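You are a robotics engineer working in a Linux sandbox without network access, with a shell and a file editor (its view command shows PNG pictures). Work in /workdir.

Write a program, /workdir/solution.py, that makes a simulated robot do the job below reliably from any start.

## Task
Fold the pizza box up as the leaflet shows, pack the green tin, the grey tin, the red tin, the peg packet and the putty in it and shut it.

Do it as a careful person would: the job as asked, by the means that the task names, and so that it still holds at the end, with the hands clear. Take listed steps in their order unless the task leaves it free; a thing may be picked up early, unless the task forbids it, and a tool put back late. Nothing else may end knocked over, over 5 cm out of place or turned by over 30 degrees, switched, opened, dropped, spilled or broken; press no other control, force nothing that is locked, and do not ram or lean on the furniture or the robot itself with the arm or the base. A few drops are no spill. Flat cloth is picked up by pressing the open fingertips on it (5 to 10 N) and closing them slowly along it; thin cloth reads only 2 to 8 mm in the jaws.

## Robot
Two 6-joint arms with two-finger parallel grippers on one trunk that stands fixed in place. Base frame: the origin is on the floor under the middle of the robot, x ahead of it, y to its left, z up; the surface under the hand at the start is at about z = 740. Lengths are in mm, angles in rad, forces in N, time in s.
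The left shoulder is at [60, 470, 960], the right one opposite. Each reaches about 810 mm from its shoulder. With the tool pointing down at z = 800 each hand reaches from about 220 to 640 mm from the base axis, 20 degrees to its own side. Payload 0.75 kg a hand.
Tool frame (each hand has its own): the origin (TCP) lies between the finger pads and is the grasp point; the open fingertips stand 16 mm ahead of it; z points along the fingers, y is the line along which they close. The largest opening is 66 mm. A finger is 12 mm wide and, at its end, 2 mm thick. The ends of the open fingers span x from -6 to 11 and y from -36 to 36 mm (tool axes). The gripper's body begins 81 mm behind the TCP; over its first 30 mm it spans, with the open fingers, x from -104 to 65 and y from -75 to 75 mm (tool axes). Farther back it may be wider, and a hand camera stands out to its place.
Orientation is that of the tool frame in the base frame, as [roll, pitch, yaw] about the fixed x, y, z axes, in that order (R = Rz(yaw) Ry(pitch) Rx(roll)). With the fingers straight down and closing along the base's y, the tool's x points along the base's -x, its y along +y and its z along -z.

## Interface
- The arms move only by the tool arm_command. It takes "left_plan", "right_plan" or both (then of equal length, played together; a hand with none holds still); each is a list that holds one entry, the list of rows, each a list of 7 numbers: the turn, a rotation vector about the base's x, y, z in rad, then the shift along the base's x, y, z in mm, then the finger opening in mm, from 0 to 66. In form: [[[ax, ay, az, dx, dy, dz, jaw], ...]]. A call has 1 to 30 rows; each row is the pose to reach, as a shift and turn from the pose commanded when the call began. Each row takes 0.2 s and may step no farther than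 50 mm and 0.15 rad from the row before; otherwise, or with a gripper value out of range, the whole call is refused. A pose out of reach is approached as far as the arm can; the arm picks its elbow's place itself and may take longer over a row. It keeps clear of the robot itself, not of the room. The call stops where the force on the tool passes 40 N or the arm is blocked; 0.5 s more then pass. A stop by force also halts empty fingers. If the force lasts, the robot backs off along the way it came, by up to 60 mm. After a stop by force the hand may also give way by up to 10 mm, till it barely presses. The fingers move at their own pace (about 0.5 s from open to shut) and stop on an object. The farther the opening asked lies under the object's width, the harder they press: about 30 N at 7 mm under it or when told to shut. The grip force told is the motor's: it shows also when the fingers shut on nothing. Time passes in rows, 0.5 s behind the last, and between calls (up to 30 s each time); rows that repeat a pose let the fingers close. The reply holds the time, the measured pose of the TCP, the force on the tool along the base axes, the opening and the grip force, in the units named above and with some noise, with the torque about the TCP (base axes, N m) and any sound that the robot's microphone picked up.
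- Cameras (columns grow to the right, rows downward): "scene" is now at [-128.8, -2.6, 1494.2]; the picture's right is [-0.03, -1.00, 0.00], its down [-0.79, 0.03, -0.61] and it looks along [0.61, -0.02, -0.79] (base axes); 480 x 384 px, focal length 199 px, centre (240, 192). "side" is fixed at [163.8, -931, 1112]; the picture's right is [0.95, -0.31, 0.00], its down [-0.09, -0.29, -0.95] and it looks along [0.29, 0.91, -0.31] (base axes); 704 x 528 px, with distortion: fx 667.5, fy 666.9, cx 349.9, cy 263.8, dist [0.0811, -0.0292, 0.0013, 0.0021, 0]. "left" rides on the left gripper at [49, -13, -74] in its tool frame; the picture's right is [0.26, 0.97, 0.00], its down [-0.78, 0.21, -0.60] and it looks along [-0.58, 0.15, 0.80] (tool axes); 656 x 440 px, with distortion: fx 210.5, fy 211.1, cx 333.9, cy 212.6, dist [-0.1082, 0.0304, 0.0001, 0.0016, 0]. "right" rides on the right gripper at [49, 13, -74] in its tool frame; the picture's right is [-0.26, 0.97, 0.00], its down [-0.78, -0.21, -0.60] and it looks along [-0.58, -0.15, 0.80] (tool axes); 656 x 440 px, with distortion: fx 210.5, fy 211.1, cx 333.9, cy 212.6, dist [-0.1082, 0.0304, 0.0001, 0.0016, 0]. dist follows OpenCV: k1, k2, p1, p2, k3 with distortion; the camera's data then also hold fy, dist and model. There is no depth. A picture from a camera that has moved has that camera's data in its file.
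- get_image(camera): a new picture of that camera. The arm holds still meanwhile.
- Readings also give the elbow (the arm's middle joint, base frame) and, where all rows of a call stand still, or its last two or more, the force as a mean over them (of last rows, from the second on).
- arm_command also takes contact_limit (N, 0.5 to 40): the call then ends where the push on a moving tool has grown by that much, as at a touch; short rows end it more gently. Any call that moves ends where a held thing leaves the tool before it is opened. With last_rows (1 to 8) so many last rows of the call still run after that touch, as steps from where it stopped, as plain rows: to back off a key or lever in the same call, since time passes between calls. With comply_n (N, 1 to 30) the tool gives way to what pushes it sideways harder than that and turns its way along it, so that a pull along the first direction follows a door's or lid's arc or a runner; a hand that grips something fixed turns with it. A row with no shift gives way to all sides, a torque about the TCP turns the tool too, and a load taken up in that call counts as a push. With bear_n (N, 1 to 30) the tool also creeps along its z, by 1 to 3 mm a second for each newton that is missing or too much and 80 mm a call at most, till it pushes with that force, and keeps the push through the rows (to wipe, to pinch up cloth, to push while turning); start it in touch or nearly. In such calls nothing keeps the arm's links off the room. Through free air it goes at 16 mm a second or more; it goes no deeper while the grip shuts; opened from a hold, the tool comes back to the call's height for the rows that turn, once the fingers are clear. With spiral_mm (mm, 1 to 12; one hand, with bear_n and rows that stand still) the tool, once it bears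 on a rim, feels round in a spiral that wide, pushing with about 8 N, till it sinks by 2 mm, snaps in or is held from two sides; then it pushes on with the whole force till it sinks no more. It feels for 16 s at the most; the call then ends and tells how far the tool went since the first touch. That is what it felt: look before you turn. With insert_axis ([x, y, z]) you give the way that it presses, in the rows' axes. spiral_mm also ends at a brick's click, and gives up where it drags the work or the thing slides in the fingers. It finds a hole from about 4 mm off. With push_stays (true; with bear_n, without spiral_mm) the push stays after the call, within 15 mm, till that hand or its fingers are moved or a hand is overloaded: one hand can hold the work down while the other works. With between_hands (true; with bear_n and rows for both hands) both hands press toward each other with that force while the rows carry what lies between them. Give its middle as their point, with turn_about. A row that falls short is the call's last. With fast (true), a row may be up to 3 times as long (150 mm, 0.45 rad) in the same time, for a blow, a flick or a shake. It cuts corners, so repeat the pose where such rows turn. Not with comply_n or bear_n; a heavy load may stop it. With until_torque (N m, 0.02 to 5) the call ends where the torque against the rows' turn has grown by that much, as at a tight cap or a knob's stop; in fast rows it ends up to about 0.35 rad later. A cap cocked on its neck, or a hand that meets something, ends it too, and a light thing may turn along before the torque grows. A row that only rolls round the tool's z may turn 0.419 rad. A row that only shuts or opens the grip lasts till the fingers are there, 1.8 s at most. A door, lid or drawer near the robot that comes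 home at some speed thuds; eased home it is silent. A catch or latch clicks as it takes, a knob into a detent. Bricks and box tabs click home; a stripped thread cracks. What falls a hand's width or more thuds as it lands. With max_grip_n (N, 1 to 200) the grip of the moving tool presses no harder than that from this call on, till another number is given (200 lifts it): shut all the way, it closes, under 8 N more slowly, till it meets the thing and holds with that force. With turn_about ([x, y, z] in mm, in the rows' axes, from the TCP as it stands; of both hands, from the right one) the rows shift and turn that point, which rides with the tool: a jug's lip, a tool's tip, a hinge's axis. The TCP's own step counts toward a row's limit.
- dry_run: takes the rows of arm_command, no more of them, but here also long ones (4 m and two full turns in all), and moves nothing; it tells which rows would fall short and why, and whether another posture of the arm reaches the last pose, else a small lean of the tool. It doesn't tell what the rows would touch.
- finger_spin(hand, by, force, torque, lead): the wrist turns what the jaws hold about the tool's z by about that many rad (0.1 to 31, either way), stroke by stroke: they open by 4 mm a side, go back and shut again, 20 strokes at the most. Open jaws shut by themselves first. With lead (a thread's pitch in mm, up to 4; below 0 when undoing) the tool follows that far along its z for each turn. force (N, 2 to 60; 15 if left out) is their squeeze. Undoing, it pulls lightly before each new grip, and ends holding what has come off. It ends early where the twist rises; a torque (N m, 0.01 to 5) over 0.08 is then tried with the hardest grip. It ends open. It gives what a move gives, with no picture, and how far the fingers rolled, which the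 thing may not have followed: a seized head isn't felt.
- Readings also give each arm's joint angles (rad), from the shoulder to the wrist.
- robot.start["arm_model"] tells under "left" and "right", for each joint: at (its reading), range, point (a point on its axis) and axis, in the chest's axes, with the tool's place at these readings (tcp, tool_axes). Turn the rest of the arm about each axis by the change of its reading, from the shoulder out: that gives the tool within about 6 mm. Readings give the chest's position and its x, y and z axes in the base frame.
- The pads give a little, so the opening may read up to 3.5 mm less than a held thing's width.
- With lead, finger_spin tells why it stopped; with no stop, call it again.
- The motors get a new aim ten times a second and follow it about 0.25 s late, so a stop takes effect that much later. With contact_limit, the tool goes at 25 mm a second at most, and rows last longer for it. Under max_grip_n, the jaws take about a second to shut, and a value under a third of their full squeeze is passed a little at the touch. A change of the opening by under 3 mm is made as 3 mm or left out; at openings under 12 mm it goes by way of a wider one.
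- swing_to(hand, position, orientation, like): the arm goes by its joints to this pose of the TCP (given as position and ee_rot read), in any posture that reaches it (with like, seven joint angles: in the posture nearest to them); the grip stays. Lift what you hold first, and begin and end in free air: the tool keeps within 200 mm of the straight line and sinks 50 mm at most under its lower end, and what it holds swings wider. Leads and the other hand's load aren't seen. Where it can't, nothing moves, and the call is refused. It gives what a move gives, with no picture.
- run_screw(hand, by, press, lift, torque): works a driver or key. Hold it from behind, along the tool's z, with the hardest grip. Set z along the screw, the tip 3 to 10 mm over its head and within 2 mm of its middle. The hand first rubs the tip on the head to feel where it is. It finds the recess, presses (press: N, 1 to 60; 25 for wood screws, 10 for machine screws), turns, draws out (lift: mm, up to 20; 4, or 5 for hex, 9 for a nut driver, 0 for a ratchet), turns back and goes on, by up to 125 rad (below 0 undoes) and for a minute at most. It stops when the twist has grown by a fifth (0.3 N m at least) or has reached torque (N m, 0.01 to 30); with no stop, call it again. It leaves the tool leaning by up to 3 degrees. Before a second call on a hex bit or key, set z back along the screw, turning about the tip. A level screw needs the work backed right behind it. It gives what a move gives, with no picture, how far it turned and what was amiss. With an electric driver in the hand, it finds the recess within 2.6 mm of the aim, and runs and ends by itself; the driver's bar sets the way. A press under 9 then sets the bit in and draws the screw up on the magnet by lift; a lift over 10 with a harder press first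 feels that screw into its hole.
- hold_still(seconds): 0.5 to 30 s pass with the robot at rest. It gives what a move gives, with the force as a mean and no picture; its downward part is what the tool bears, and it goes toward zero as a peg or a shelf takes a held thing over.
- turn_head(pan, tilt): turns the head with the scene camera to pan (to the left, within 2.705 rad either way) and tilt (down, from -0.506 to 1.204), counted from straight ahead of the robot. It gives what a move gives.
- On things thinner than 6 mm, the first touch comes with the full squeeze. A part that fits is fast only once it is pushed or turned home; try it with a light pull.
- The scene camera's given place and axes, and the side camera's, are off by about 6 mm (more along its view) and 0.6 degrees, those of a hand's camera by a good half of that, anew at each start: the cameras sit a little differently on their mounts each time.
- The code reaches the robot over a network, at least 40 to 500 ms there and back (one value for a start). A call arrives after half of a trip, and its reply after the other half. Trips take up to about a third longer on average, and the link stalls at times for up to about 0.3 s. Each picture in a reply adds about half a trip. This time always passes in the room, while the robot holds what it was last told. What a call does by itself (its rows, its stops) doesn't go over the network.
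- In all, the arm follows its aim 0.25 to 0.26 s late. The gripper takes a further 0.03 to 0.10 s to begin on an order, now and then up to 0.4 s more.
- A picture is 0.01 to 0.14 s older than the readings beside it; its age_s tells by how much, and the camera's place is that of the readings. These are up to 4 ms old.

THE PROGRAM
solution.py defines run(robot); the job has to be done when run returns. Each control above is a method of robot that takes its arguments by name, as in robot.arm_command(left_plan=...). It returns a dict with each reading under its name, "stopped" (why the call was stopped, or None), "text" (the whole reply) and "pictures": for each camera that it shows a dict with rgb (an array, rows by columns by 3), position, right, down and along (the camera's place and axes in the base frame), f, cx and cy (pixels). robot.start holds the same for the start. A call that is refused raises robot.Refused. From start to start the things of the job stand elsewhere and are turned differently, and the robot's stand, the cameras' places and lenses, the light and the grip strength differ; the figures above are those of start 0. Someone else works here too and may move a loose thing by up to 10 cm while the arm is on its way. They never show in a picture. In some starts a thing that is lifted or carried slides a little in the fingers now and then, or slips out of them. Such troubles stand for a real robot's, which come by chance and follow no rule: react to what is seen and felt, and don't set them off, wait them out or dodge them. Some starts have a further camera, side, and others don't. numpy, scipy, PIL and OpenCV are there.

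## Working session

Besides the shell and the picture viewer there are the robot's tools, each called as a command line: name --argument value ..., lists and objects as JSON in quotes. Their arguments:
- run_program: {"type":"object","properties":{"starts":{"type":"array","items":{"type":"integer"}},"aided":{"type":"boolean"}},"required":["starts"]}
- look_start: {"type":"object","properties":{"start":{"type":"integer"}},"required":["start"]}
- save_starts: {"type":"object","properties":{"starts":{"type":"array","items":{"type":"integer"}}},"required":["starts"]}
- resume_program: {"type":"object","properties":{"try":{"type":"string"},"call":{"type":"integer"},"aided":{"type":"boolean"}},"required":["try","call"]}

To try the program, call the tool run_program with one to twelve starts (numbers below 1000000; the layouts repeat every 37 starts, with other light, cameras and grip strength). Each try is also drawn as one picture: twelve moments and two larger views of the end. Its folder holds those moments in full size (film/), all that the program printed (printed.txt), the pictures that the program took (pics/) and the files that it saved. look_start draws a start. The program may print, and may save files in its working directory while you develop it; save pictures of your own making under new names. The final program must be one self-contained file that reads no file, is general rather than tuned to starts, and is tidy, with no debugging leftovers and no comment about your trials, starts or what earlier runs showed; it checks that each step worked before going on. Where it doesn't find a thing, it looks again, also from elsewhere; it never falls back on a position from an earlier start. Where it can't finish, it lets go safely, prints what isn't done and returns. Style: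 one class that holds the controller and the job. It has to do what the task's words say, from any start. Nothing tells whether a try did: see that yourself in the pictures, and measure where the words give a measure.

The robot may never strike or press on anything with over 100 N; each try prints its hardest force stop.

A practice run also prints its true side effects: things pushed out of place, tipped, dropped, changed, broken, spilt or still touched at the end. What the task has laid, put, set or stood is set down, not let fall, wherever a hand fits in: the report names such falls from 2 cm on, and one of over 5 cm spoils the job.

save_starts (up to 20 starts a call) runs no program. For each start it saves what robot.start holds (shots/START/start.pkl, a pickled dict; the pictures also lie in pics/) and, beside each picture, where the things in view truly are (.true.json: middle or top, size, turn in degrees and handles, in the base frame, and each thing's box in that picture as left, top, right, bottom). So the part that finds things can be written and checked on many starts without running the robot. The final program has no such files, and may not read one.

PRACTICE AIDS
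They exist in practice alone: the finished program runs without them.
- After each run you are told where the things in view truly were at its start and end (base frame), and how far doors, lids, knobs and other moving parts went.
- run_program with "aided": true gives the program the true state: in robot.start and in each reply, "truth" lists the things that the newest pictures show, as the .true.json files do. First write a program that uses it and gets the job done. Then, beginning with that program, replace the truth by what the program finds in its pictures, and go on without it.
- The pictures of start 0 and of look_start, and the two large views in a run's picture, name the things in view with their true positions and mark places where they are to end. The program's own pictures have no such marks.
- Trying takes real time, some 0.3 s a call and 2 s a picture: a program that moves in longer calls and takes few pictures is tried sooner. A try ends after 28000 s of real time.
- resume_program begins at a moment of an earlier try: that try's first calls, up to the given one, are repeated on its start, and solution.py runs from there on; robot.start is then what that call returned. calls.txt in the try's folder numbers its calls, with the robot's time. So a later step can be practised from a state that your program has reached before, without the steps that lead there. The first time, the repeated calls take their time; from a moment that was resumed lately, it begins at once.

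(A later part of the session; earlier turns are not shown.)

```bash
cd /workdir && python3 dev/stub.py <<'E'
job(j,0,19,4)
E
cat src/35_things.py
```

```text
    # ------------------------------------------------------------ carrying things
    def obstacles(self, name, place):
        """Points that a hand must keep clear of when it takes or sets the thing at this place."""
        rim = self.rim()[::2]
        y, height = (grid.ravel() for grid in np.mgrid[-480:420:20, 0:320:20])
        leaflet = np.c_[max(LEAFLET_X, place[0] + 35) + LEAFLET_SLOPE * height, y, TABLE_Z + height]
        stand = np.linspace((STAND_X, -300, STAND_Z), (STAND_X, 300, STAND_Z), 31)
        others = [top_face(other, self.things[other]) + TABLE_Z * UP
                  for other in self.things if other != name]
        return np.vstack([apply(self.box(), rim[rim[:, 2] > 10]), leaflet, stand, *others])

    def awkwardness(self, hand, target, jaw, obstacles, load=None):
        """A cost for how near a pose is to the arm's limits and to the obstacles."""
        slack = self.slack(hand, target)
        room = clearance(target, jaw, obstacles, load) if slack > -0.1 else 0
        return max(0, 15 - 100 * slack, 15 - 400 * slack) + 150 / room if room > 2.5 else np.inf

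    def grips(self, name):
        """For each hand, width, lean and tilt the best grip on the thing: its cost, the hand's
        pose in the thing's frame, and the roll of the wrist."""
        thing, start = THINGS[name], on_table(self.things[name])
        around, grips = self.obstacles(name, self.things[name]), {}
        yaws = range(0, 360, 15 if thing.round else 90)
        tilts = (0,) if thing.round else (-10, 0, 10)
        for hand, yaw, tilt, lean in product(HANDS, yaws, tilts, range(-55, 56, 5)):
            height = 4.5 + TIP_HALF * abs(sin(lean)) + 0.3 * abs(tilt) + 3 * (abs(lean) > 50)
            position = (-np.clip(50 - abs(lean), 3, 10) * sin(lean), 0, height)
            hold = pose(turn_deg(UP, yaw)) @ pose(turn_deg(FAR, tilt) @ tool(0, lean), position)
            width = thing.size[0 if yaw % 180 else 1]
            cost = (abs(lean) + 1.5 * abs(tilt) + 2.5 * (width - thing.size[1])
                    + self.awkwardness(hand, start @ hold, min(width + 20, OPEN), around))
            if cost < grips.get((hand, width, lean, tilt), (np.inf,))[0]:
                grips[hand, width, lean, tilt] = cost, hold, self.joints_for(hand, start @ hold)[5]
        return grips

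    def plan_carry(self, name, targets):
        """The best hand, grip and end pose. A target holds x, y, heading, height and a cost."""
        grips, around = self.grips(name), self.obstacles(name, WORK_PLACE)
        best = SimpleNamespace(cost=np.inf)
        pairs = [(grips[key][0] + target[4], key, target) for key in grips for target in targets]
        for least, key, (*place, level, _) in sorted(pairs):
            if least + 12 > best.cost:
                break
            (hand, width, *_), (_, hold, roll) = key, grips[key]
            end = shifted(on_table(place) @ hold, (level - 1) * UP)
            cost = least + self.awkwardness(hand, end, width + 14, around, THINGS[name].size)
            if cost < best.cost:
                cost += 2 * abs(self.joints_for(hand, end)[5] - roll)
            if cost < best.cost:
                best = SimpleNamespace(cost=cost, hand=hand, hold=hold, width=width, end=end,
                                       place=np.array(place))
        if best.cost == np.inf:
            raise RuntimeError(f"no hand gets at the {name}")
        self.dbg(f"plan {name} {self.things[name]} {best.hand} lean {np.degrees(np.arccos(-best.hold[2, 2])):.0f} w {best.width} to {best.place} cost {best.cost:.0f}")
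        return best

    def approach(self, name, targets):
        """Bring a hand over the thing, following it until it lies where it was last seen."""
        for _ in range(5):
            plan, expected = self.plan_carry(name, targets), self.things[name]
            goals = {hand: stop((340, 330 * s - 60, TABLE_Z + 220), tool(0, 0, 10 * s), OPEN)
                     for hand, s in HANDS.items()}
            goals[plan.hand] = stop_at(on_table(expected) @ plan.hold, OPEN, 42)
            self.travel(goals, BASE, linger=True)
            if self.glance(plan.hand, name, expected):
                return plan
        raise RuntimeError(f"the {name} isn't where it seemed to be")

    def way_over(self, name, plan, start):
        """Waypoints that carry the thing as low as the obstacles allow."""
        around, size = self.obstacles(name, start[:3, 3]), THINGS[name].size

        def least_lift(frame):
            for lift in range(15, 160, 8):
                if clearance(shifted(frame, lift * UP), plan.width, around, size) > 10:
                    break
            return lift

        poses = list(map(self.between(plan.hand, start, plan.end)[0], np.linspace(0, 1, 14)))
        lifts = list(map(least_lift, poses))
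        return [stop_at(frame, 0, min(max(lifts[:k + 2]), max(lifts[max(k - 1, 0):])))
                for k, frame in enumerate(poses)]

    def carry(self, name, targets):
        """Take the thing to the best of the targets, set it down and see where it lies."""
        plan = self.approach(name, targets)
        hand, start = plan.hand, on_table(self.things.pop(name)) @ plan.hold
        wide, ajar = min(plan.width + 20, OPEN), min(plan.width + 14, OPEN)
        self.move({hand: [stop_at(start, wide, 26), stop_at(start, wide)]}, 70, BASE)
        if abs(self.grip(hand, 0) + 1.5 - plan.width) > 4.5:
            self.dbg("missed", hand)
            raise RuntimeError(f"the fingers missed the {name}")
        self.dbg("took", hand)
        self.move({hand: self.way_over(name, plan, start)}, 110, BASE)
        if self.gap(hand) < plan.width - 8:
            raise RuntimeError(f"the {name} slipped from the fingers")
        self.move({hand: [stop_at(plan.end)]}, 50, BASE)
        self.dbg("set", hand)
        self.grip(hand, ajar)
        above = stop_at(plan.end, OPEN, 65)
        self.move({hand: [stop_at(plan.end, ajar, 35), above, above]}, 90, BASE)
        self.glance(hand, name, plan.place)

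    def vacant(self, name, spot):
        """Whether the other things leave room for this one at the spot."""
        return all(np.hypot(*(place[:2] - spot))
                   > (THINGS[name].size[0] + THINGS[other].size[0]) / 2 + 12
                   for other, place in self.things.items() if other != name)

    def in_way(self, name, place, margin=8.0):
        """Whether the blank or a finger will need the room that the thing takes at this place."""
        outline = top_face(name, place)
        points = outline + margin * unit(outline - outline.mean(0))
        local = [apply(inverse(on_table(stage)), points)
                 for stage in np.linspace(self.place, WORK_PLACE, 9)[1:]]
        u, v, _ = local[-1].T
        fingers = (np.abs(u) < 176) & (np.abs(v + 31) < 27) | (np.abs(u) < 40) & (v > 0) & (v < 330)
        return fingers.any() or on_blank(np.array(local)).any()

    def in_box(self, name, place, margin=0.0):
        """Whether the thing at this place lies in the box, clear of where wings and flap go."""
        u, v, _ = apply(inverse(self.box()), top_face(name, place)).T
        return max(np.abs(u).max(), np.abs(v + 6).max()) < 79 - margin

    def remoteness(self, spot):
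        """By how much a spot lies beyond the reach of an upright hand."""
        return max(0, min(np.hypot(*(arm.shoulder[:2] - spot)) for arm in self.arms.values()) - 585)

    def parking(self, name, extra=0.0):
        """Targets beside the blank, the cheaper the nearer they are to the thing and to an arm."""
        headings = np.arange(0, 360, 30) if THINGS[name].round else np.r_[60:121:15, 240:301:15]
        targets = []
        for spot in filter(partial(self.vacant, name), PARKING):
            way = np.hypot(*(self.things[name][:2] - spot))
            targets += [(*spot, heading, 0.0, extra + 0.4 * self.remoteness(spot) + 0.05 * way)
                        for heading in np.radians(headings)
                        if not self.in_way(name, (*spot, heading), 14)]
        return targets

    def slots(self, name):
        """Targets in the box: the tins belong in a row at the front, the packets behind them."""
        homes, targets = TIN_HOMES if THINGS[name].round else BLOCK_HOMES, []
        for u, v in product(range(-54, 55, 18), range(-64, 45, 12)):
            spot = apply(self.box(), (u, v, 0))[:2]
            cost = 1.5 * np.linalg.norm(homes - (u, v), axis=1).min()
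            if self.vacant(name, spot):
                targets += [(*spot, heading, CARD, cost)
                            for heading in self.place[2] + np.radians(np.arange(0, 360, 30))
                            if self.in_box(name, (*spot, heading), 6)]
        return targets

    def make_room(self):
        """Move those of the things to pack aside that lie where the blank is to be folded."""
        for _ in range(4):
            self.find(*THINGS)
            blocking = [name for name in THINGS if self.in_way(name, self.things[name])]
            if not blocking:
                return
            for name in sorted(blocking, key=lambda name: -abs(self.things[name][1])):
                self.carry(name, self.parking(name))
        raise RuntimeError("things still lie in the way")

    def pack(self, name):
        """Put a thing in the box; one that lies far off may first be set down nearer."""
        self.goal = PACK_PLACE
        self.straighten(25, 8)
        if name not in self.things:
            self.find(name)
        for detour in (60, 120, 300, 300):
            place = self.things[name]
            if self.in_box(name, place):
                return
            nearer = self.parking(name, detour - 0.5 * self.remoteness(place[:2]))
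            self.carry(name, self.slots(name) + nearer)
        raise RuntimeError(f"the {name} isn't in the box")
```

View /workdir/runs/081_start34/film.png

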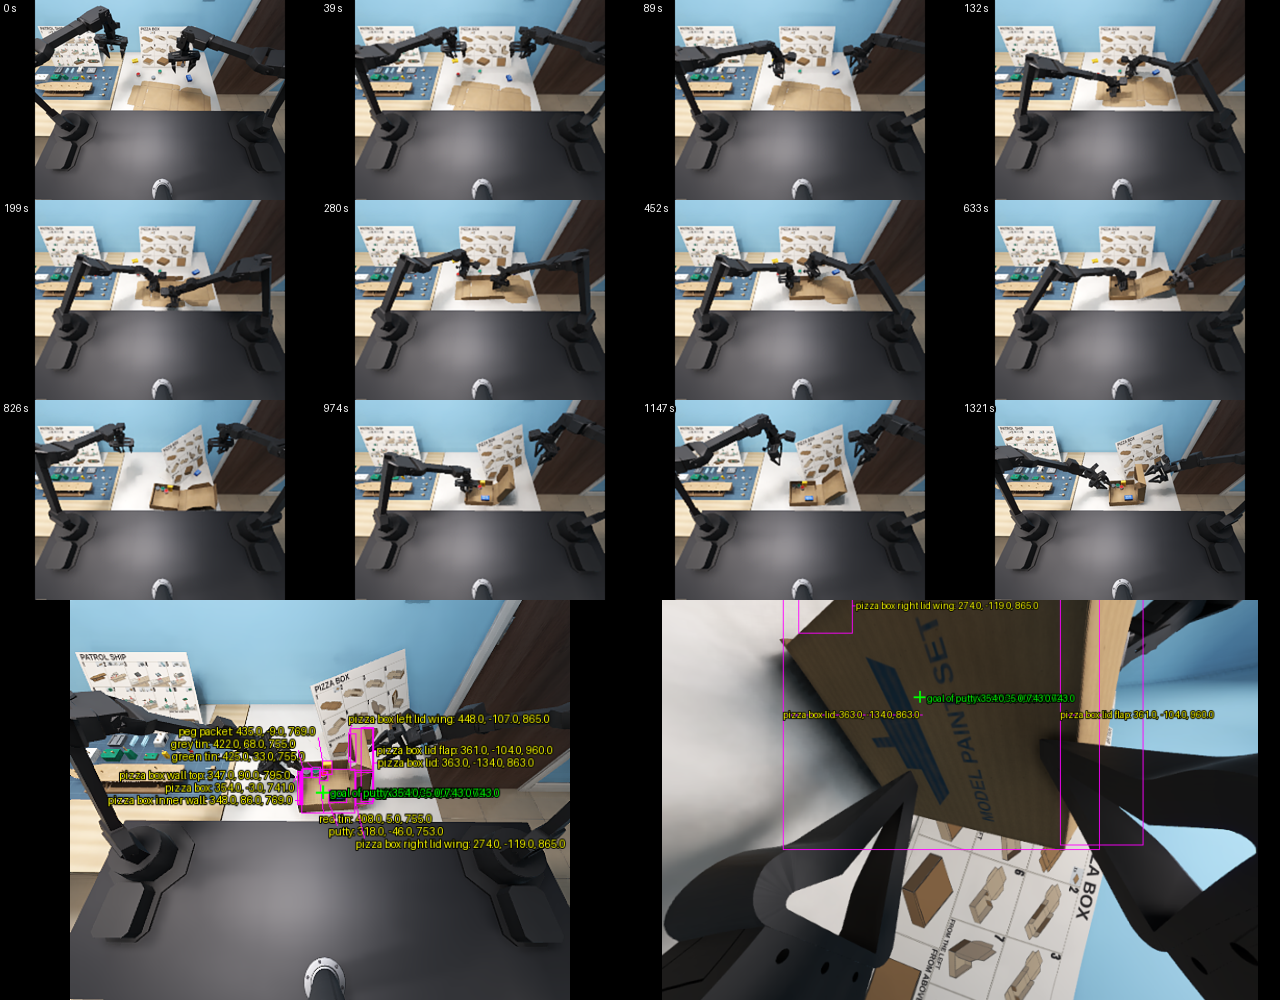

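run_program --starts '[33,34,71,108]' --aided true

```text
start 33: the program ran to its end; ended at 1090 s after 381 calls; force stops 1, the hardest at 40 N; side effects: none; picture: runs/082_start33/film.png
truly, at the start (base frame, mm): pizza box middle [393.0, -44.0, 741.0], turned 161.0 degrees; green tin middle [619.0, 254.0, 752.0], turned 144.0 degrees; pizza box inside top [392.0, -45.0, 743.0], turned 161.0 degrees; grey tin middle [655.0, 112.0, 752.0], turned 69.0 degrees; red tin middle [572.0, 129.0, 752.0], turned -108.0 degrees; peg packet middle [587.0, -34.0, 749.0], turned -23.0 degrees; putty middle [594.0, -262.0, 750.0], turned -108.0 degrees; pizza box back wall middle [352.0, -160.0, 741.0], turned to -0.0 degrees (shut 90.0, open 0.0); pizza box left back ear middle [464.0, -198.0, 741.0], turned to 0.0 degrees (shut 90.0, open 0.0); pizza box right front ear middle [322.0, 111.0, 741.0], turned to -0.0 degrees (shut 90.0, open 0.0); pizza box inner wall middle [454.0, 129.0, 741.0], turned to -0.0 degrees (shut 90.0, open 0.0); pizza box wall top middle [444.0, 101.0, 741.0], turned to -0.0 degrees (shut 90.0, open 0.0); pizza box left side middle [504.0, -83.0, 741.0], turned to 0.0 degrees (shut 90.0, open 0.0); pizza box lid middle [313.0, -271.0, 741.0], turned to 0.0 degrees (shut 90.0, open 0.0); pizza box front wall middle [434.0, 73.0, 741.0], turned to -0.0 degrees (shut 90.0, open 0.0); pizza box right back ear middle [241.0, -120.0, 741.0], turned to 0.0 degrees (shut 90.0, open 0.0)
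truly, at the end (base frame, mm): pizza box middle [342.0, -7.0, 741.0], turned 180.0 degrees; green tin middle [340.0, 37.0, 755.0], turned -126.0 degrees; pizza box inside top [342.0, -9.0, 743.0], turned 180.0 degrees; grey tin middle [392.0, 9.0, 755.0], turned 99.0 degrees; red tin middle [284.0, 11.0, 755.0], turned 132.0 degrees; peg packet middle [302.0, -46.0, 752.0], turned 150.0 degrees; putty middle [374.0, -46.0, 753.0], turned -59.0 degrees; pizza box wall top middle [342.0, 87.0, 795.0], turned to 88.2 degrees (shut 90.0, open 0.0); pizza box left front ear middle [404.0, 87.0, 768.0], turned to 89.6 degrees (shut 90.0, open 0.0); pizza box front wall middle [342.0, 90.0, 768.0], turned to 89.5 degrees (shut 90.0, open 0.0); pizza box lid flap middle [342.0, 78.0, 771.0], turned to 87.0 degrees (shut 90.0, open 0.0); pizza box inner wall middle [342.0, 83.0, 769.0], turned to 91.0 degrees (shut 90.0, open 0.0); pizza box right front ear middle [279.0, 87.0, 768.0], turned to 89.6 degrees (shut 90.0, open 0.0); pizza box lid middle [342.0, -14.0, 794.0], turned to 92.8 degrees (shut 90.0, open 0.0); pizza box left lid wing middle [429.0, -11.0, 773.0], turned to 89.5 degrees (shut 90.0, open 0.0); pizza box left side middle [433.0, -7.0, 768.0], turned to 89.7 degrees (shut 90.0, open 0.0)
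truly, parts that move: pizza box back wall turns from 90 (shut) to 0 (open) degrees: -0 at the start, -1.1 to 90.5 on the way, 87.6 at the end; pizza box left back ear turns from 90 (shut) to 0 (open) degrees: 0 at the start, -24.4 to 150 on the way, 89.5 at the end; pizza box right front ear turns from 90 (shut) to 0 (open) degrees: -0 at the start, -28.6 to 149.8 on the way, 89.6 at the end; pizza box inner wall turns from 90 (shut) to 0 (open) degrees: -0 at the start, -0.1 to 110.8 on the way, 91 at the end; pizza box wall top turns from 90 (shut) to 0 (open) degrees: -0 at the start, -0.3 to 97.3 on the way, 88.2 at the end; pizza box left side turns from 90 (shut) to 0 (open) degrees: 0 at the start, 0 to 145.1 on the way, 89.7 at the end; pizza box lid turns from 90 (shut) to 0 (open) degrees: 0 at the start, -6.1 to 92.8 on the way, 92.8 at the end; pizza box front wall turns from 90 (shut) to 0 (open) degrees: -0 at the start, -0 to 90.5 on the way, 89.5 at the end

start 34: the program ran to its end; ended at 951 s after 411 calls; force stops 0; side effects: none; picture: runs/082_start34/film.png
truly, at the start (base frame, mm): pizza box middle [326.0, 31.0, 741.0], turned 171.0 degrees; green tin middle [575.0, 19.0, 752.0], turned 132.0 degrees; pizza box inside top [325.0, 29.0, 743.0], turned 171.0 degrees; grey tin middle [509.0, 70.0, 752.0], turned 66.0 degrees; red tin middle [541.0, 195.0, 752.0], turned 49.0 degrees; peg packet middle [713.0, 243.0, 749.0], turned -71.0 degrees; putty middle [507.0, -216.0, 750.0], turned -170.0 degrees; pizza box back wall middle [307.0, -91.0, 741.0], turned to -0.0 degrees (shut 90.0, open 0.0); pizza box left back ear middle [423.0, -108.0, 741.0], turned to 0.0 degrees (shut 90.0, open 0.0); pizza box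 lid middle [288.0, -208.0, 741.0], turned to 0.0 degrees (shut 90.0, open 0.0); pizza box left lid wing middle [395.0, -228.0, 741.0], turned to 0.0 degrees (shut 90.0, open 0.0); pizza box right back ear middle [190.0, -72.0, 741.0], turned to 0.0 degrees (shut 90.0, open 0.0); pizza box left side middle [442.0, 13.0, 741.0], turned to 0.0 degrees (shut 90.0, open 0.0); pizza box inner wall middle [354.0, 211.0, 741.0], turned to -0.0 degrees (shut 90.0, open 0.0); pizza box right lid wing middle [181.0, -194.0, 741.0], turned to 0.0 degrees (shut 90.0, open 0.0); pizza box wall top middle [349.0, 182.0, 741.0], turned to -0.0 degrees (shut 90.0, open 0.0)
truly, at the end (base frame, mm): pizza box middle [345.0, -5.0, 741.0], turned -180.0 degrees; green tin middle [396.0, 25.0, 755.0], turned -168.0 degrees; pizza box inside top [345.0, -7.0, 743.0], turned -180.0 degrees; grey tin middle [343.0, 24.0, 755.0], turned 157.0 degrees; red tin middle [288.0, 15.0, 755.0], turned -42.0 degrees; peg packet middle [379.0, -46.0, 752.0], turned -150.0 degrees; putty middle [307.0, -47.0, 753.0], turned 1.0 degrees; pizza box wall top middle [344.0, 88.0, 795.0], turned to 88.6 degrees (shut 90.0, open 0.0); pizza box left front ear middle [407.0, 89.0, 768.0], turned to 89.6 degrees (shut 90.0, open 0.0); pizza box lid flap middle [344.0, 80.0, 771.0], turned to 87.0 degrees (shut 90.0, open 0.0); pizza box front wall middle [344.0, 92.0, 768.0], turned to 89.5 degrees (shut 90.0, open 0.0); pizza box inner wall middle [344.0, 84.0, 769.0], turned to 90.7 degrees (shut 90.0, open 0.0); pizza box right front ear middle [282.0, 88.0, 768.0], turned to 89.6 degrees (shut 90.0, open 0.0); pizza box lid middle [345.0, -12.0, 794.0], turned to 92.7 degrees (shut 90.0, open 0.0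); pizza box left lid wing middle [432.0, -8.0, 773.0], turned to 89.3 degrees (shut 90.0, open 0.0); pizza box left side middle [437.0, -5.0, 768.0], turned to 89.7 degrees (shut 90.0, open 0.0)
truly, parts that move: pizza box back wall turns from 90 (shut) to 0 (open) degrees: -0 at the start, -1.5 to 90.5 on the way, 87.6 at the end; pizza box left back ear turns from 90 (shut) to 0 (open) degrees: 0 at the start, -25.2 to 150.4 on the way, 89.5 at the end; pizza box lid turns from 90 (shut) to 0 (open) degrees: 0 at the start, -3.6 to 92.7 on the way, 92.7 at the end; pizza box left lid wing turns from 90 (shut) to 0 (open) degrees: 0 at the start, 0 to 152.8 on the way, 89.3 at the end; pizza box right back ear turns from 90 (shut) to 0 (open) degrees: 0 at the start, -25.1 to 149.3 on the way, 89.5 at the end; pizza box left side turns from 90 (shut) to 0 (open) degrees: 0 at the start, 0 to 145.4 on the way, 89.7 at the end; pizza box inner wall turns from 90 (shut) to 0 (open) degrees: -0 at the start, -0 to 111.1 on the way, 90.7 at the end; pizza box right lid wing turns from 90 (shut) to 0 (open) degrees: 0 at the start, -0.1 to 150.9 on the way, 89.8 at the end

start 71: the program ran to its end; ended at 930 s after 380 calls; force stops 1, the hardest at 40 N; side effects: none; picture: runs/082_start71/film.png
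truly, at the start (base frame, mm): pizza box middle [326.0, 31.0, 741.0], turned 171.0 degrees; green tin middle [575.0, 19.0, 752.0], turned 132.0 degrees; pizza box inside top [325.0, 29.0, 743.0], turned 171.0 degrees; grey tin middle [509.0, 70.0, 752.0], turned 66.0 degrees; red tin middle [541.0, 195.0, 752.0], turned 49.0 degrees; peg packet middle [713.0, 243.0, 749.0], turned -71.0 degrees; putty middle [507.0, -216.0, 750.0], turned -170.0 degrees; pizza box inner wall middle [354.0, 211.0, 741.0], turned to -0.0 degrees (shut 90.0, open 0.0); pizza box wall top middle [349.0, 182.0, 741.0], turned to -0.0 degrees (shut 90.0, open 0.0); pizza box front wall middle [345.0, 153.0, 741.0], turned to -0.0 degrees (shut 90.0, open 0.0); pizza box left front ear middle [461.0, 134.0, 741.0], turned to -0.0 degrees (shut 90.0, open 0.0); small gun middle [395.0, 446.0, 747.0], turned -90.0 degrees; small gun middle [345.0, 446.0, 747.0], turned -90.0 degrees; small gun middle [445.0, 446.0, 747.0], turned -90.0 degrees; pizza box right front ear middle [228.0, 170.0, 741.0], turned to -0.0 degrees (shut 90.0, open 0.0); anchor locker middle [507.0, 420.0, 747.0], turned -90.0 degrees
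truly, at the end (base frame, mm): pizza box middle [343.0, -9.0, 741.0], turned -180.0 degrees; green tin middle [395.0, 22.0, 755.0], turned -168.0 degrees; pizza box inside top [343.0, -10.0, 743.0], turned -180.0 degrees; grey tin middle [286.0, 9.0, 755.0], turned -114.0 degrees; red tin middle [343.0, 33.0, 755.0], turned 138.0 degrees; peg packet middle [305.0, -50.0, 752.0], turned -150.0 degrees; putty middle [382.0, -50.0, 753.0], turned -1.0 degrees; pizza box wall top middle [343.0, 85.0, 794.0], turned to 94.0 degrees (shut 90.0, open 0.0); pizza box left front ear middle [405.0, 85.0, 768.0], turned to 89.6 degrees (shut 90.0, open 0.0); pizza box lid flap middle [343.0, 77.0, 773.0], turned to 87.5 degrees (shut 90.0, open 0.0); pizza box front wall middle [343.0, 88.0, 768.0], turned to 89.5 degrees (shut 90.0, open 0.0); pizza box inner wall middle [343.0, 81.0, 768.0], turned to 85.3 degrees (shut 90.0, open 0.0); pizza box lid middle [343.0, -16.0, 795.0], turned to 92.1 degrees (shut 90.0, open 0.0); pizza box left lid wing middle [430.0, -12.0, 774.0], turned to 89.4 degrees (shut 90.0, open 0.0); pizza box left side middle [435.0, -8.0, 768.0], turned to 89.8 degrees (shut 90.0, open 0.0); pizza box right lid wing middle [256.0, -13.0, 774.0], turned to 88.5 degrees (shut 90.0, open 0.0)
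truly, parts that move: pizza box inner wall turns from 90 (shut) to 0 (open) degrees: -0 at the start, -0 to 111.4 on the way, 85.3 at the end; pizza box wall top turns from 90 (shut) to 0 (open) degrees: -0 at the start, -0 to 94.9 on the way, 94 at the end; pizza box front wall turns from 90 (shut) to 0 (open) degrees: -0 at the start, -0 to 90.5 on the way, 89.5 at the end; pizza box left front ear turns from 90 (shut) to 0 (open) degrees: -0 at the start, -24.8 to 150.1 on the way, 89.6 at the end; pizza box right front ear turns from 90 (shut) to 0 (open) degrees: -0 at the start, -26.7 to 149.9 on the way, 89.6 at the end; pizza box back wall turns from 90 (shut) to 0 (open) degrees: -0 at the start, -1 to 90.5 on the way, 87.6 at the end; pizza box lid turns from 90 (shut) to 0 (open) degrees: 0 at the start, -3.5 to 92.1 on the way, 92.1 at the end; pizza box left lid wing turns from 90 (shut) to 0 (open) degrees: 0 at the start, 0 to 153.3 on the way, 89.4 at the end

start 108: the program ran to its end; ended at 922 s after 374 calls; force stops 1, the hardest at 40 N; side effects: none; picture: runs/082_start108/film.png
truly, at the start (base frame, mm): pizza box middle [326.0, 31.0, 741.0], turned 171.0 degrees; green tin middle [575.0, 19.0, 752.0], turned 132.0 degrees; pizza box inside top [325.0, 29.0, 743.0], turned 171.0 degrees; grey tin middle [509.0, 70.0, 752.0], turned 66.0 degrees; red tin middle [541.0, 195.0, 752.0], turned 49.0 degrees; peg packet middle [712.0, 243.0, 749.0], turned -71.0 degrees; putty middle [508.0, -216.0, 750.0], turned -170.0 degrees; pizza box inner wall middle [354.0, 211.0, 741.0], turned to -0.0 degrees (shut 90.0, open 0.0); pizza box wall top middle [349.0, 182.0, 741.0], turned to -0.0 degrees (shut 90.0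, open 0.0); pizza box front wall middle [344.0, 153.0, 741.0], turned to -0.0 degrees (shut 90.0, open 0.0); pizza box back wall middle [307.0, -91.0, 741.0], turned to -0.0 degrees (shut 90.0, open 0.0); pizza box left back ear middle [423.0, -108.0, 741.0], turned to 0.0 degrees (shut 90.0, open 0.0); pizza box left front ear middle [461.0, 134.0, 741.0], turned to -0.0 degrees (shut 90.0, open 0.0); pizza box lid middle [289.0, -207.0, 741.0], turned to 0.0 degrees (shut 90.0, open 0.0); pizza box right front ear middle [228.0, 170.0, 741.0], turned to -0.0 degrees (shut 90.0, open 0.0); pizza box left lid wing middle [395.0, -227.0, 741.0], turned to 0.0 degrees (shut 90.0, open 0.0)
truly, at the end (base frame, mm): pizza box middle [345.0, -14.0, 741.0], turned -180.0 degrees; green tin middle [397.0, 16.0, 755.0], turned -168.0 degrees; pizza box inside top [345.0, -16.0, 743.0], turned -180.0 degrees; grey tin middle [289.0, 3.0, 755.0], turned -27.0 degrees; red tin middle [345.0, 5.0, 755.0], turned 49.0 degrees; peg packet middle [712.0, 243.0, 749.0], turned -71.0 degrees; putty middle [572.0, -240.0, 750.0], turned 105.0 degrees; pizza box lid flap middle [346.0, -314.0, 876.0], turned to 70.0 degrees (shut 90.0, open 0.0); pizza box leaflet middle [730.0, -35.0, 873.0], turned -90.0 degrees; pizza box lid middle [346.0, -238.0, 810.0], turned to 3.3 degrees (shut 90.0, open 0.0); pizza box right lid wing middle [259.0, -231.0, 830.0], turned to 90.0 degrees (shut 90.0, open 0.0); anchor locker middle [507.0, 420.0, 747.0], turned -90.0 degrees; pizza box left lid wing middle [433.0, -231.0, 830.0], turned to 89.6 degrees (shut 90.0, open 0.0); small gun middle [593.0, 506.0, 747.0], turned -90.0 degrees; radome middle [507.0, 475.0, 751.0], turned -90.0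 degrees; small gun middle [445.0, 446.0, 747.0], turned -90.0 degrees
truly, parts that move: pizza box inner wall turns from 90 (shut) to 0 (open) degrees: -0 at the start, -0 to 111.2 on the way, 91.6 at the end; pizza box wall top turns from 90 (shut) to 0 (open) degrees: -0 at the start, -0 to 96.9 on the way, 87.6 at the end; pizza box front wall turns from 90 (shut) to 0 (open) degrees: -0 at the start, -0 to 90.6 on the way, 89.5 at the end; pizza box back wall turns from 90 (shut) to 0 (open) degrees: -0 at the start, -0.9 to 71.2 on the way, 26.1 at the end; pizza box left back ear turns from 90 (shut) to 0 (open) degrees: 0 at the start, -24 to 150.1 on the way, 88.6 at the end; pizza box left front ear turns from 90 (shut) to 0 (open) degrees: -0 at the start, -24 to 149.6 on the way, 89.6 at the end; pizza box lid turns from 90 (shut) to 0 (open) degrees: 0 at the start, -3.3 to 21.1 on the way, 3.3 at the end; pizza box right front ear turns from 90 (shut) to 0 (open) degrees: -0 at the start, -23.7 to 149.7 on the way, 89.6 at the end
```

```bash
cd /workdir && ./s; sed -n '/STEP 1 /,/STEP 2 /p' runs/082_start33/out.txt | cut -c1-200 | head -30;  sed -n '/STEP 17/,/STEP 19/p' runs/082_start34/out.txt | cut -c1-200
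```

```text
== /workdir/runs/082_start108
  !! call 79 stopped: stopped in row 3 (left hand): the force on the tool passed its limit at 40 N (the readings are from after the stop); the command
Trouble with the far side: stopped in row 3 (left hand): the force on the tool passed its limit at 40 N (the readings are from after the stop); the co
Trouble with packing the peg packet: the fingers missed the peg packet
Trouble with packing the peg packet: the fingers missed the peg packet
Trouble with packing the peg packet: the fingers missed the peg packet
Trouble with packing the peg packet: the fingers missed the peg packet
FAILED 17 packing the peg packet
real 1087
== /workdir/runs/082_start33
Trouble with laying the blank out: a pose is out of reach
  !! call 116 stopped: stopped in row 2 (left hand): the force on the tool passed its limit at 40 N (the readings are from after the stop); the comman
Trouble with the near side: stopped in row 2 (left hand): the force on the tool passed its limit at 40 N (the readings are from after the stop); the c
FINISHED
real 1269
== /workdir/runs/082_start34
Trouble with packing the peg packet: the fingers missed the peg packet
Trouble with packing the peg packet: the fingers missed the peg packet
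Trouble with packing the peg packet: the fingers missed the peg packet
FINISHED
real 1154
== /workdir/runs/082_start71
  !! call 79 stopped: stopped in row 3 (left hand): the force on the tool passed its limit at 40 N (the readings are from after the stop); the command
Trouble with the far side: stopped in row 3 (left hand): the force on the tool passed its limit at 40 N (the readings are from after the stop); the co
FINISHED
real 1118
== STEP 1 laying the blank out
[34] spot green tin [624.  252.5   0. ] 1.33 err [-1.7  0.4  0. ] z 752 tilt 0 |
[34] spot grey tin [657.8 110.    0. ] 0.76 err [-3.1  0.1  0. ] z 752 tilt 0 |
[34] spot red tin [576.5 127.5   0. ] 1.18 err [-1.5  0.1  0. ] z 752 tilt 0 |
[34] spot peg packet [594.  -33.   -0.5] 1.00 err [ 2.1  2.7 -4.1] z 749 tilt 0 |
[34] spot putty [ 599.4 -263.2    1.3] 1.00 err [1.9 0.5 0.6] z 750 tilt 0 |
[34] plan peg packet [594.  -33.   -0.5] left lean 50 w 36.0 to [574.  200.    5.2] cost 131 |
[36] glance [591.2 -39.6  -0.6] 0.87 err [-0.7 -3.9 -9.7] z 749 tilt 0 |
[38] took L [184.   67.9   7.8] e[ 0.9 -0.2 -0.7] g35 f[-6  8  5] |
Trouble with laying the blank out: a pose is out of reach
[46] fit 0.95 [397.9 -44.4 -19.3] err [0.  0.1 0. ] 
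[49] spot green tin [624.  252.5   0. ] 1.29 err [-1.7  0.4  0. ] z 752 tilt 0 |
[49] spot grey tin [659.  111.2   0. ] 0.82 err [-1.8  1.4  0. ] z 752 tilt 0 |
[49] spot red tin [577.8 127.5   0. ] 1.28 err [-0.2  0.1  0. ] z 752 tilt 0 |
[49] spot peg packet [591.5 -36.5  -0.6] 1.00 err [ 1.6  2.2 -4. ] z 749 tilt 0 |
[49] spot putty [ 597.9 -263.5    1.2] 1.00 err [ 0.4  0.2 -0.6] z 750 tilt 0 |
[49] plan peg packet [591.5 -36.5  -0.6] left lean 50 w 36.0 to [574.  200.    5.2] cost 125 |
[51] glance [591.5 -41.4  -0.6] 0.86 err [ 1.6 -2.7 -7.5] z 749 tilt 0 |
[53] took L [185.2  67.8   8.9] e[1.3 1.5 0.3] g35 f[-4  6  4] |
[55] set L [ 87.2 288.1   8.3] e[0.1 0.7 0.7] g35 f[-5  1  6] |
[58] glance [573.1 203.5   5.3] 0.97 err [-3.3  1.1  1.4] z 749 tilt 0 |
[61] spot green tin [625.2 252.5   0. ] 1.24 err [-0.5  0.4  0. ] z 752 tilt 0 |
[61] spot grey tin [657.8 110.    0. ] 0.81 err [-3.1  0.1  0. ] z 752 tilt 0 |
[61] spot red tin [576.5 127.5   0. ] 1.13 err [-1.5  0.1  0. ] z 752 tilt 0 |
[61] spot peg packet [575.4 202.3   2.2] 1.00 err [-1.1 -0.   2.4] z 749 tilt 0 |
[61] spot putty [ 599.2 -263.4    1.2] 1.00 err [ 1.8  0.3 -0.6] z 750 tilt 0 |
[64] fit 0.95 [398.  -44.6 -19.3] err [ 0.2 -0.1  0. ] 
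[66] dragged L [-7.9 76.3  4.5] e[0.1 3.3 1.6] g0 f[ 2 -2 -1] R [  61.9 -199.8    3.9] e[ 0.4 -0.2  0.3] g0 f[-8 -7  7] | box=394 -15 741 y-5 t0
[70] fit 0.97 [398.9 -16.   -5.3] err [-0.2 -0.5  0. ] 
[72] dragged L [-6.4 70.7  4. ] e[-0.1  0.4  1.1] g0 f[ 9 -9  3] R [  57.4 -203.6    3.7] e[0.9 0.3 0.1] g0 f[-11  -6   9] | box=393 -12 741 y-2 t0
== STEP 17 packing the peg packet
[317] plan peg packet [714.  244.5   1.9] left lean 36 w 36.0 to [380.9 -51.1   2.6] cost 121 |
[319] glance [712.1 242.1   1.9] 0.97 err [ 0.6 -2.7 -1.5] z 749 tilt 0 |
[321] missed L [378.  244.3  38.6] e[ 8.  -2.2 28.1] g0 f[-33   6  10] |
Trouble with packing the peg packet: the fingers missed the peg packet
[327] fit 0.88 [344.4 -11.1   0.2] err [ 0.8 -1.5 -0.1] NW=93(90) front=97(90) FFE=101(90) flap=76(70) NFE=96(90)
[330] spot peg packet [714.4 244.2   2. ] 1.00 err [ 2.8 -0.5  3.1] z 749 tilt 0 |
[330] plan peg packet [714.4 244.2   2. ] left lean 36 w 36.0 to [380.5 -51.    2.6] cost 114 |
[332] glance [712.3 242.6   1.9] 0.97 err [ 0.7 -2.2 -1.5] z 749 tilt 0 |
[334] missed L [382.8 245.7  48.3] e[12.4 -1.6 37.8] g0 f[-26   4  12] |
Trouble with packing the peg packet: the fingers missed the peg packet
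[340] fit 0.91 [344.3 -10.8   0.1] err [ 0.8 -1.1 -0.1] NW=93(90) front=98(90) FFE=101(90) flap=79(70) NFE=96(90)
[343] spot peg packet [714.4 244.7   2. ] 1.00 err [ 2.8 -0.   3.1] z 749 tilt 0 |
[343] plan peg packet [714.4 244.7   2. ] left lean 36 w 36.0 to [380.4 -50.7   2.6] cost 113 |
[345] glance [711.9 242.8   1.9] 0.97 err [ 0.3 -2.   0.7] z 749 tilt 0 |
[347] missed L [374.1 246.8  20.4] e[ 3.9 -0.5  9.9] g0 f[-18   3   6] |
Trouble with packing the peg packet: the fingers missed the peg packet
[353] fit 0.92 [344.4 -11.1   0.1] err [ 0.9 -1.5 -0.1] NW=93(90) front=97(90) FFE=101(90) flap=81(70) NFE=96(90)
[356] spot peg packet [735.2 254.1  -1.2] 1.00 err [2.7 0.2 0. ] z 749 tilt 0 |
[356] plan peg packet [735.2 254.1  -1.2] left lean 46 w 53.0 to [574. 200.   5.] cost 148 |
[358] glance [733.  252.5  -1.2] 1.00 err [ 0.4 -1.4  1.8] z 749 tilt 0 |
[360] took L [394.5 265.2  11.8] e[2.  1.3 0.6] g51 f[-6  3  3] |
[362] set L [233.2 212.9  11.5] e[-0.4  1.5  1.3] g51 f[-6  5  5] |
[365] glance [574.  200.7   5. ] 1.00 err [ 0.3 -1.6 -0.8] z 749 tilt 0 |
[365] plan peg packet [574.  200.7   5. ] left lean 10 w 36.0 to [380.5 -51.    3.7] cost 49 |
[367] glance [574.8 201.    5. ] 0.97 err [ 1.1 -1.3 -0.8] z 749 tilt 0 |
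[369] took L [233.  213.7   7.7] e[2.1 2.2 0.2] g35 f[-3  1  4] |
[371] set L [ 35.8 -40.4  10.7] e[-0.2 -0.4  1.4] g35 f[-2  2  7] |
[374] glance [378.  -53.1   3.7] 0.99 err [ 0.3 -2.6 -0.4] z 752 tilt 0 | box=345 -10 741 y0 t0
CHECKPOINT 17 call 375 t 867.1 real 1040
== STEP 18 packing the putty
[375] plan putty [ 574.6 -281.1    1. ] right lean 15 w 34.0 to [308.5 -51.2   3.1] cost 59 |
[378] glance [ 575.9 -280.1    1. ] 0.94 err [ 0.3 -1.3 -0.8] z 750 tilt 0 |
[380] took R [ 231.9 -267.7    5. ] e[-0.3 -0.3 -0.9] g33 f[-2  0  4] |
[382] set R [-40.6 -41.3   9.3] e[-2.  -1.3  1.6] g33 f[-1 -4  8] |
[385] glance [307.  -52.3   3.1] 0.92 err [ 1.3 -1.5 -1.3] z 753 tilt 0 |
CHECKPOINT 18 call 386 t 891.1 real 1067
== STEP 19 shutting the lid
```

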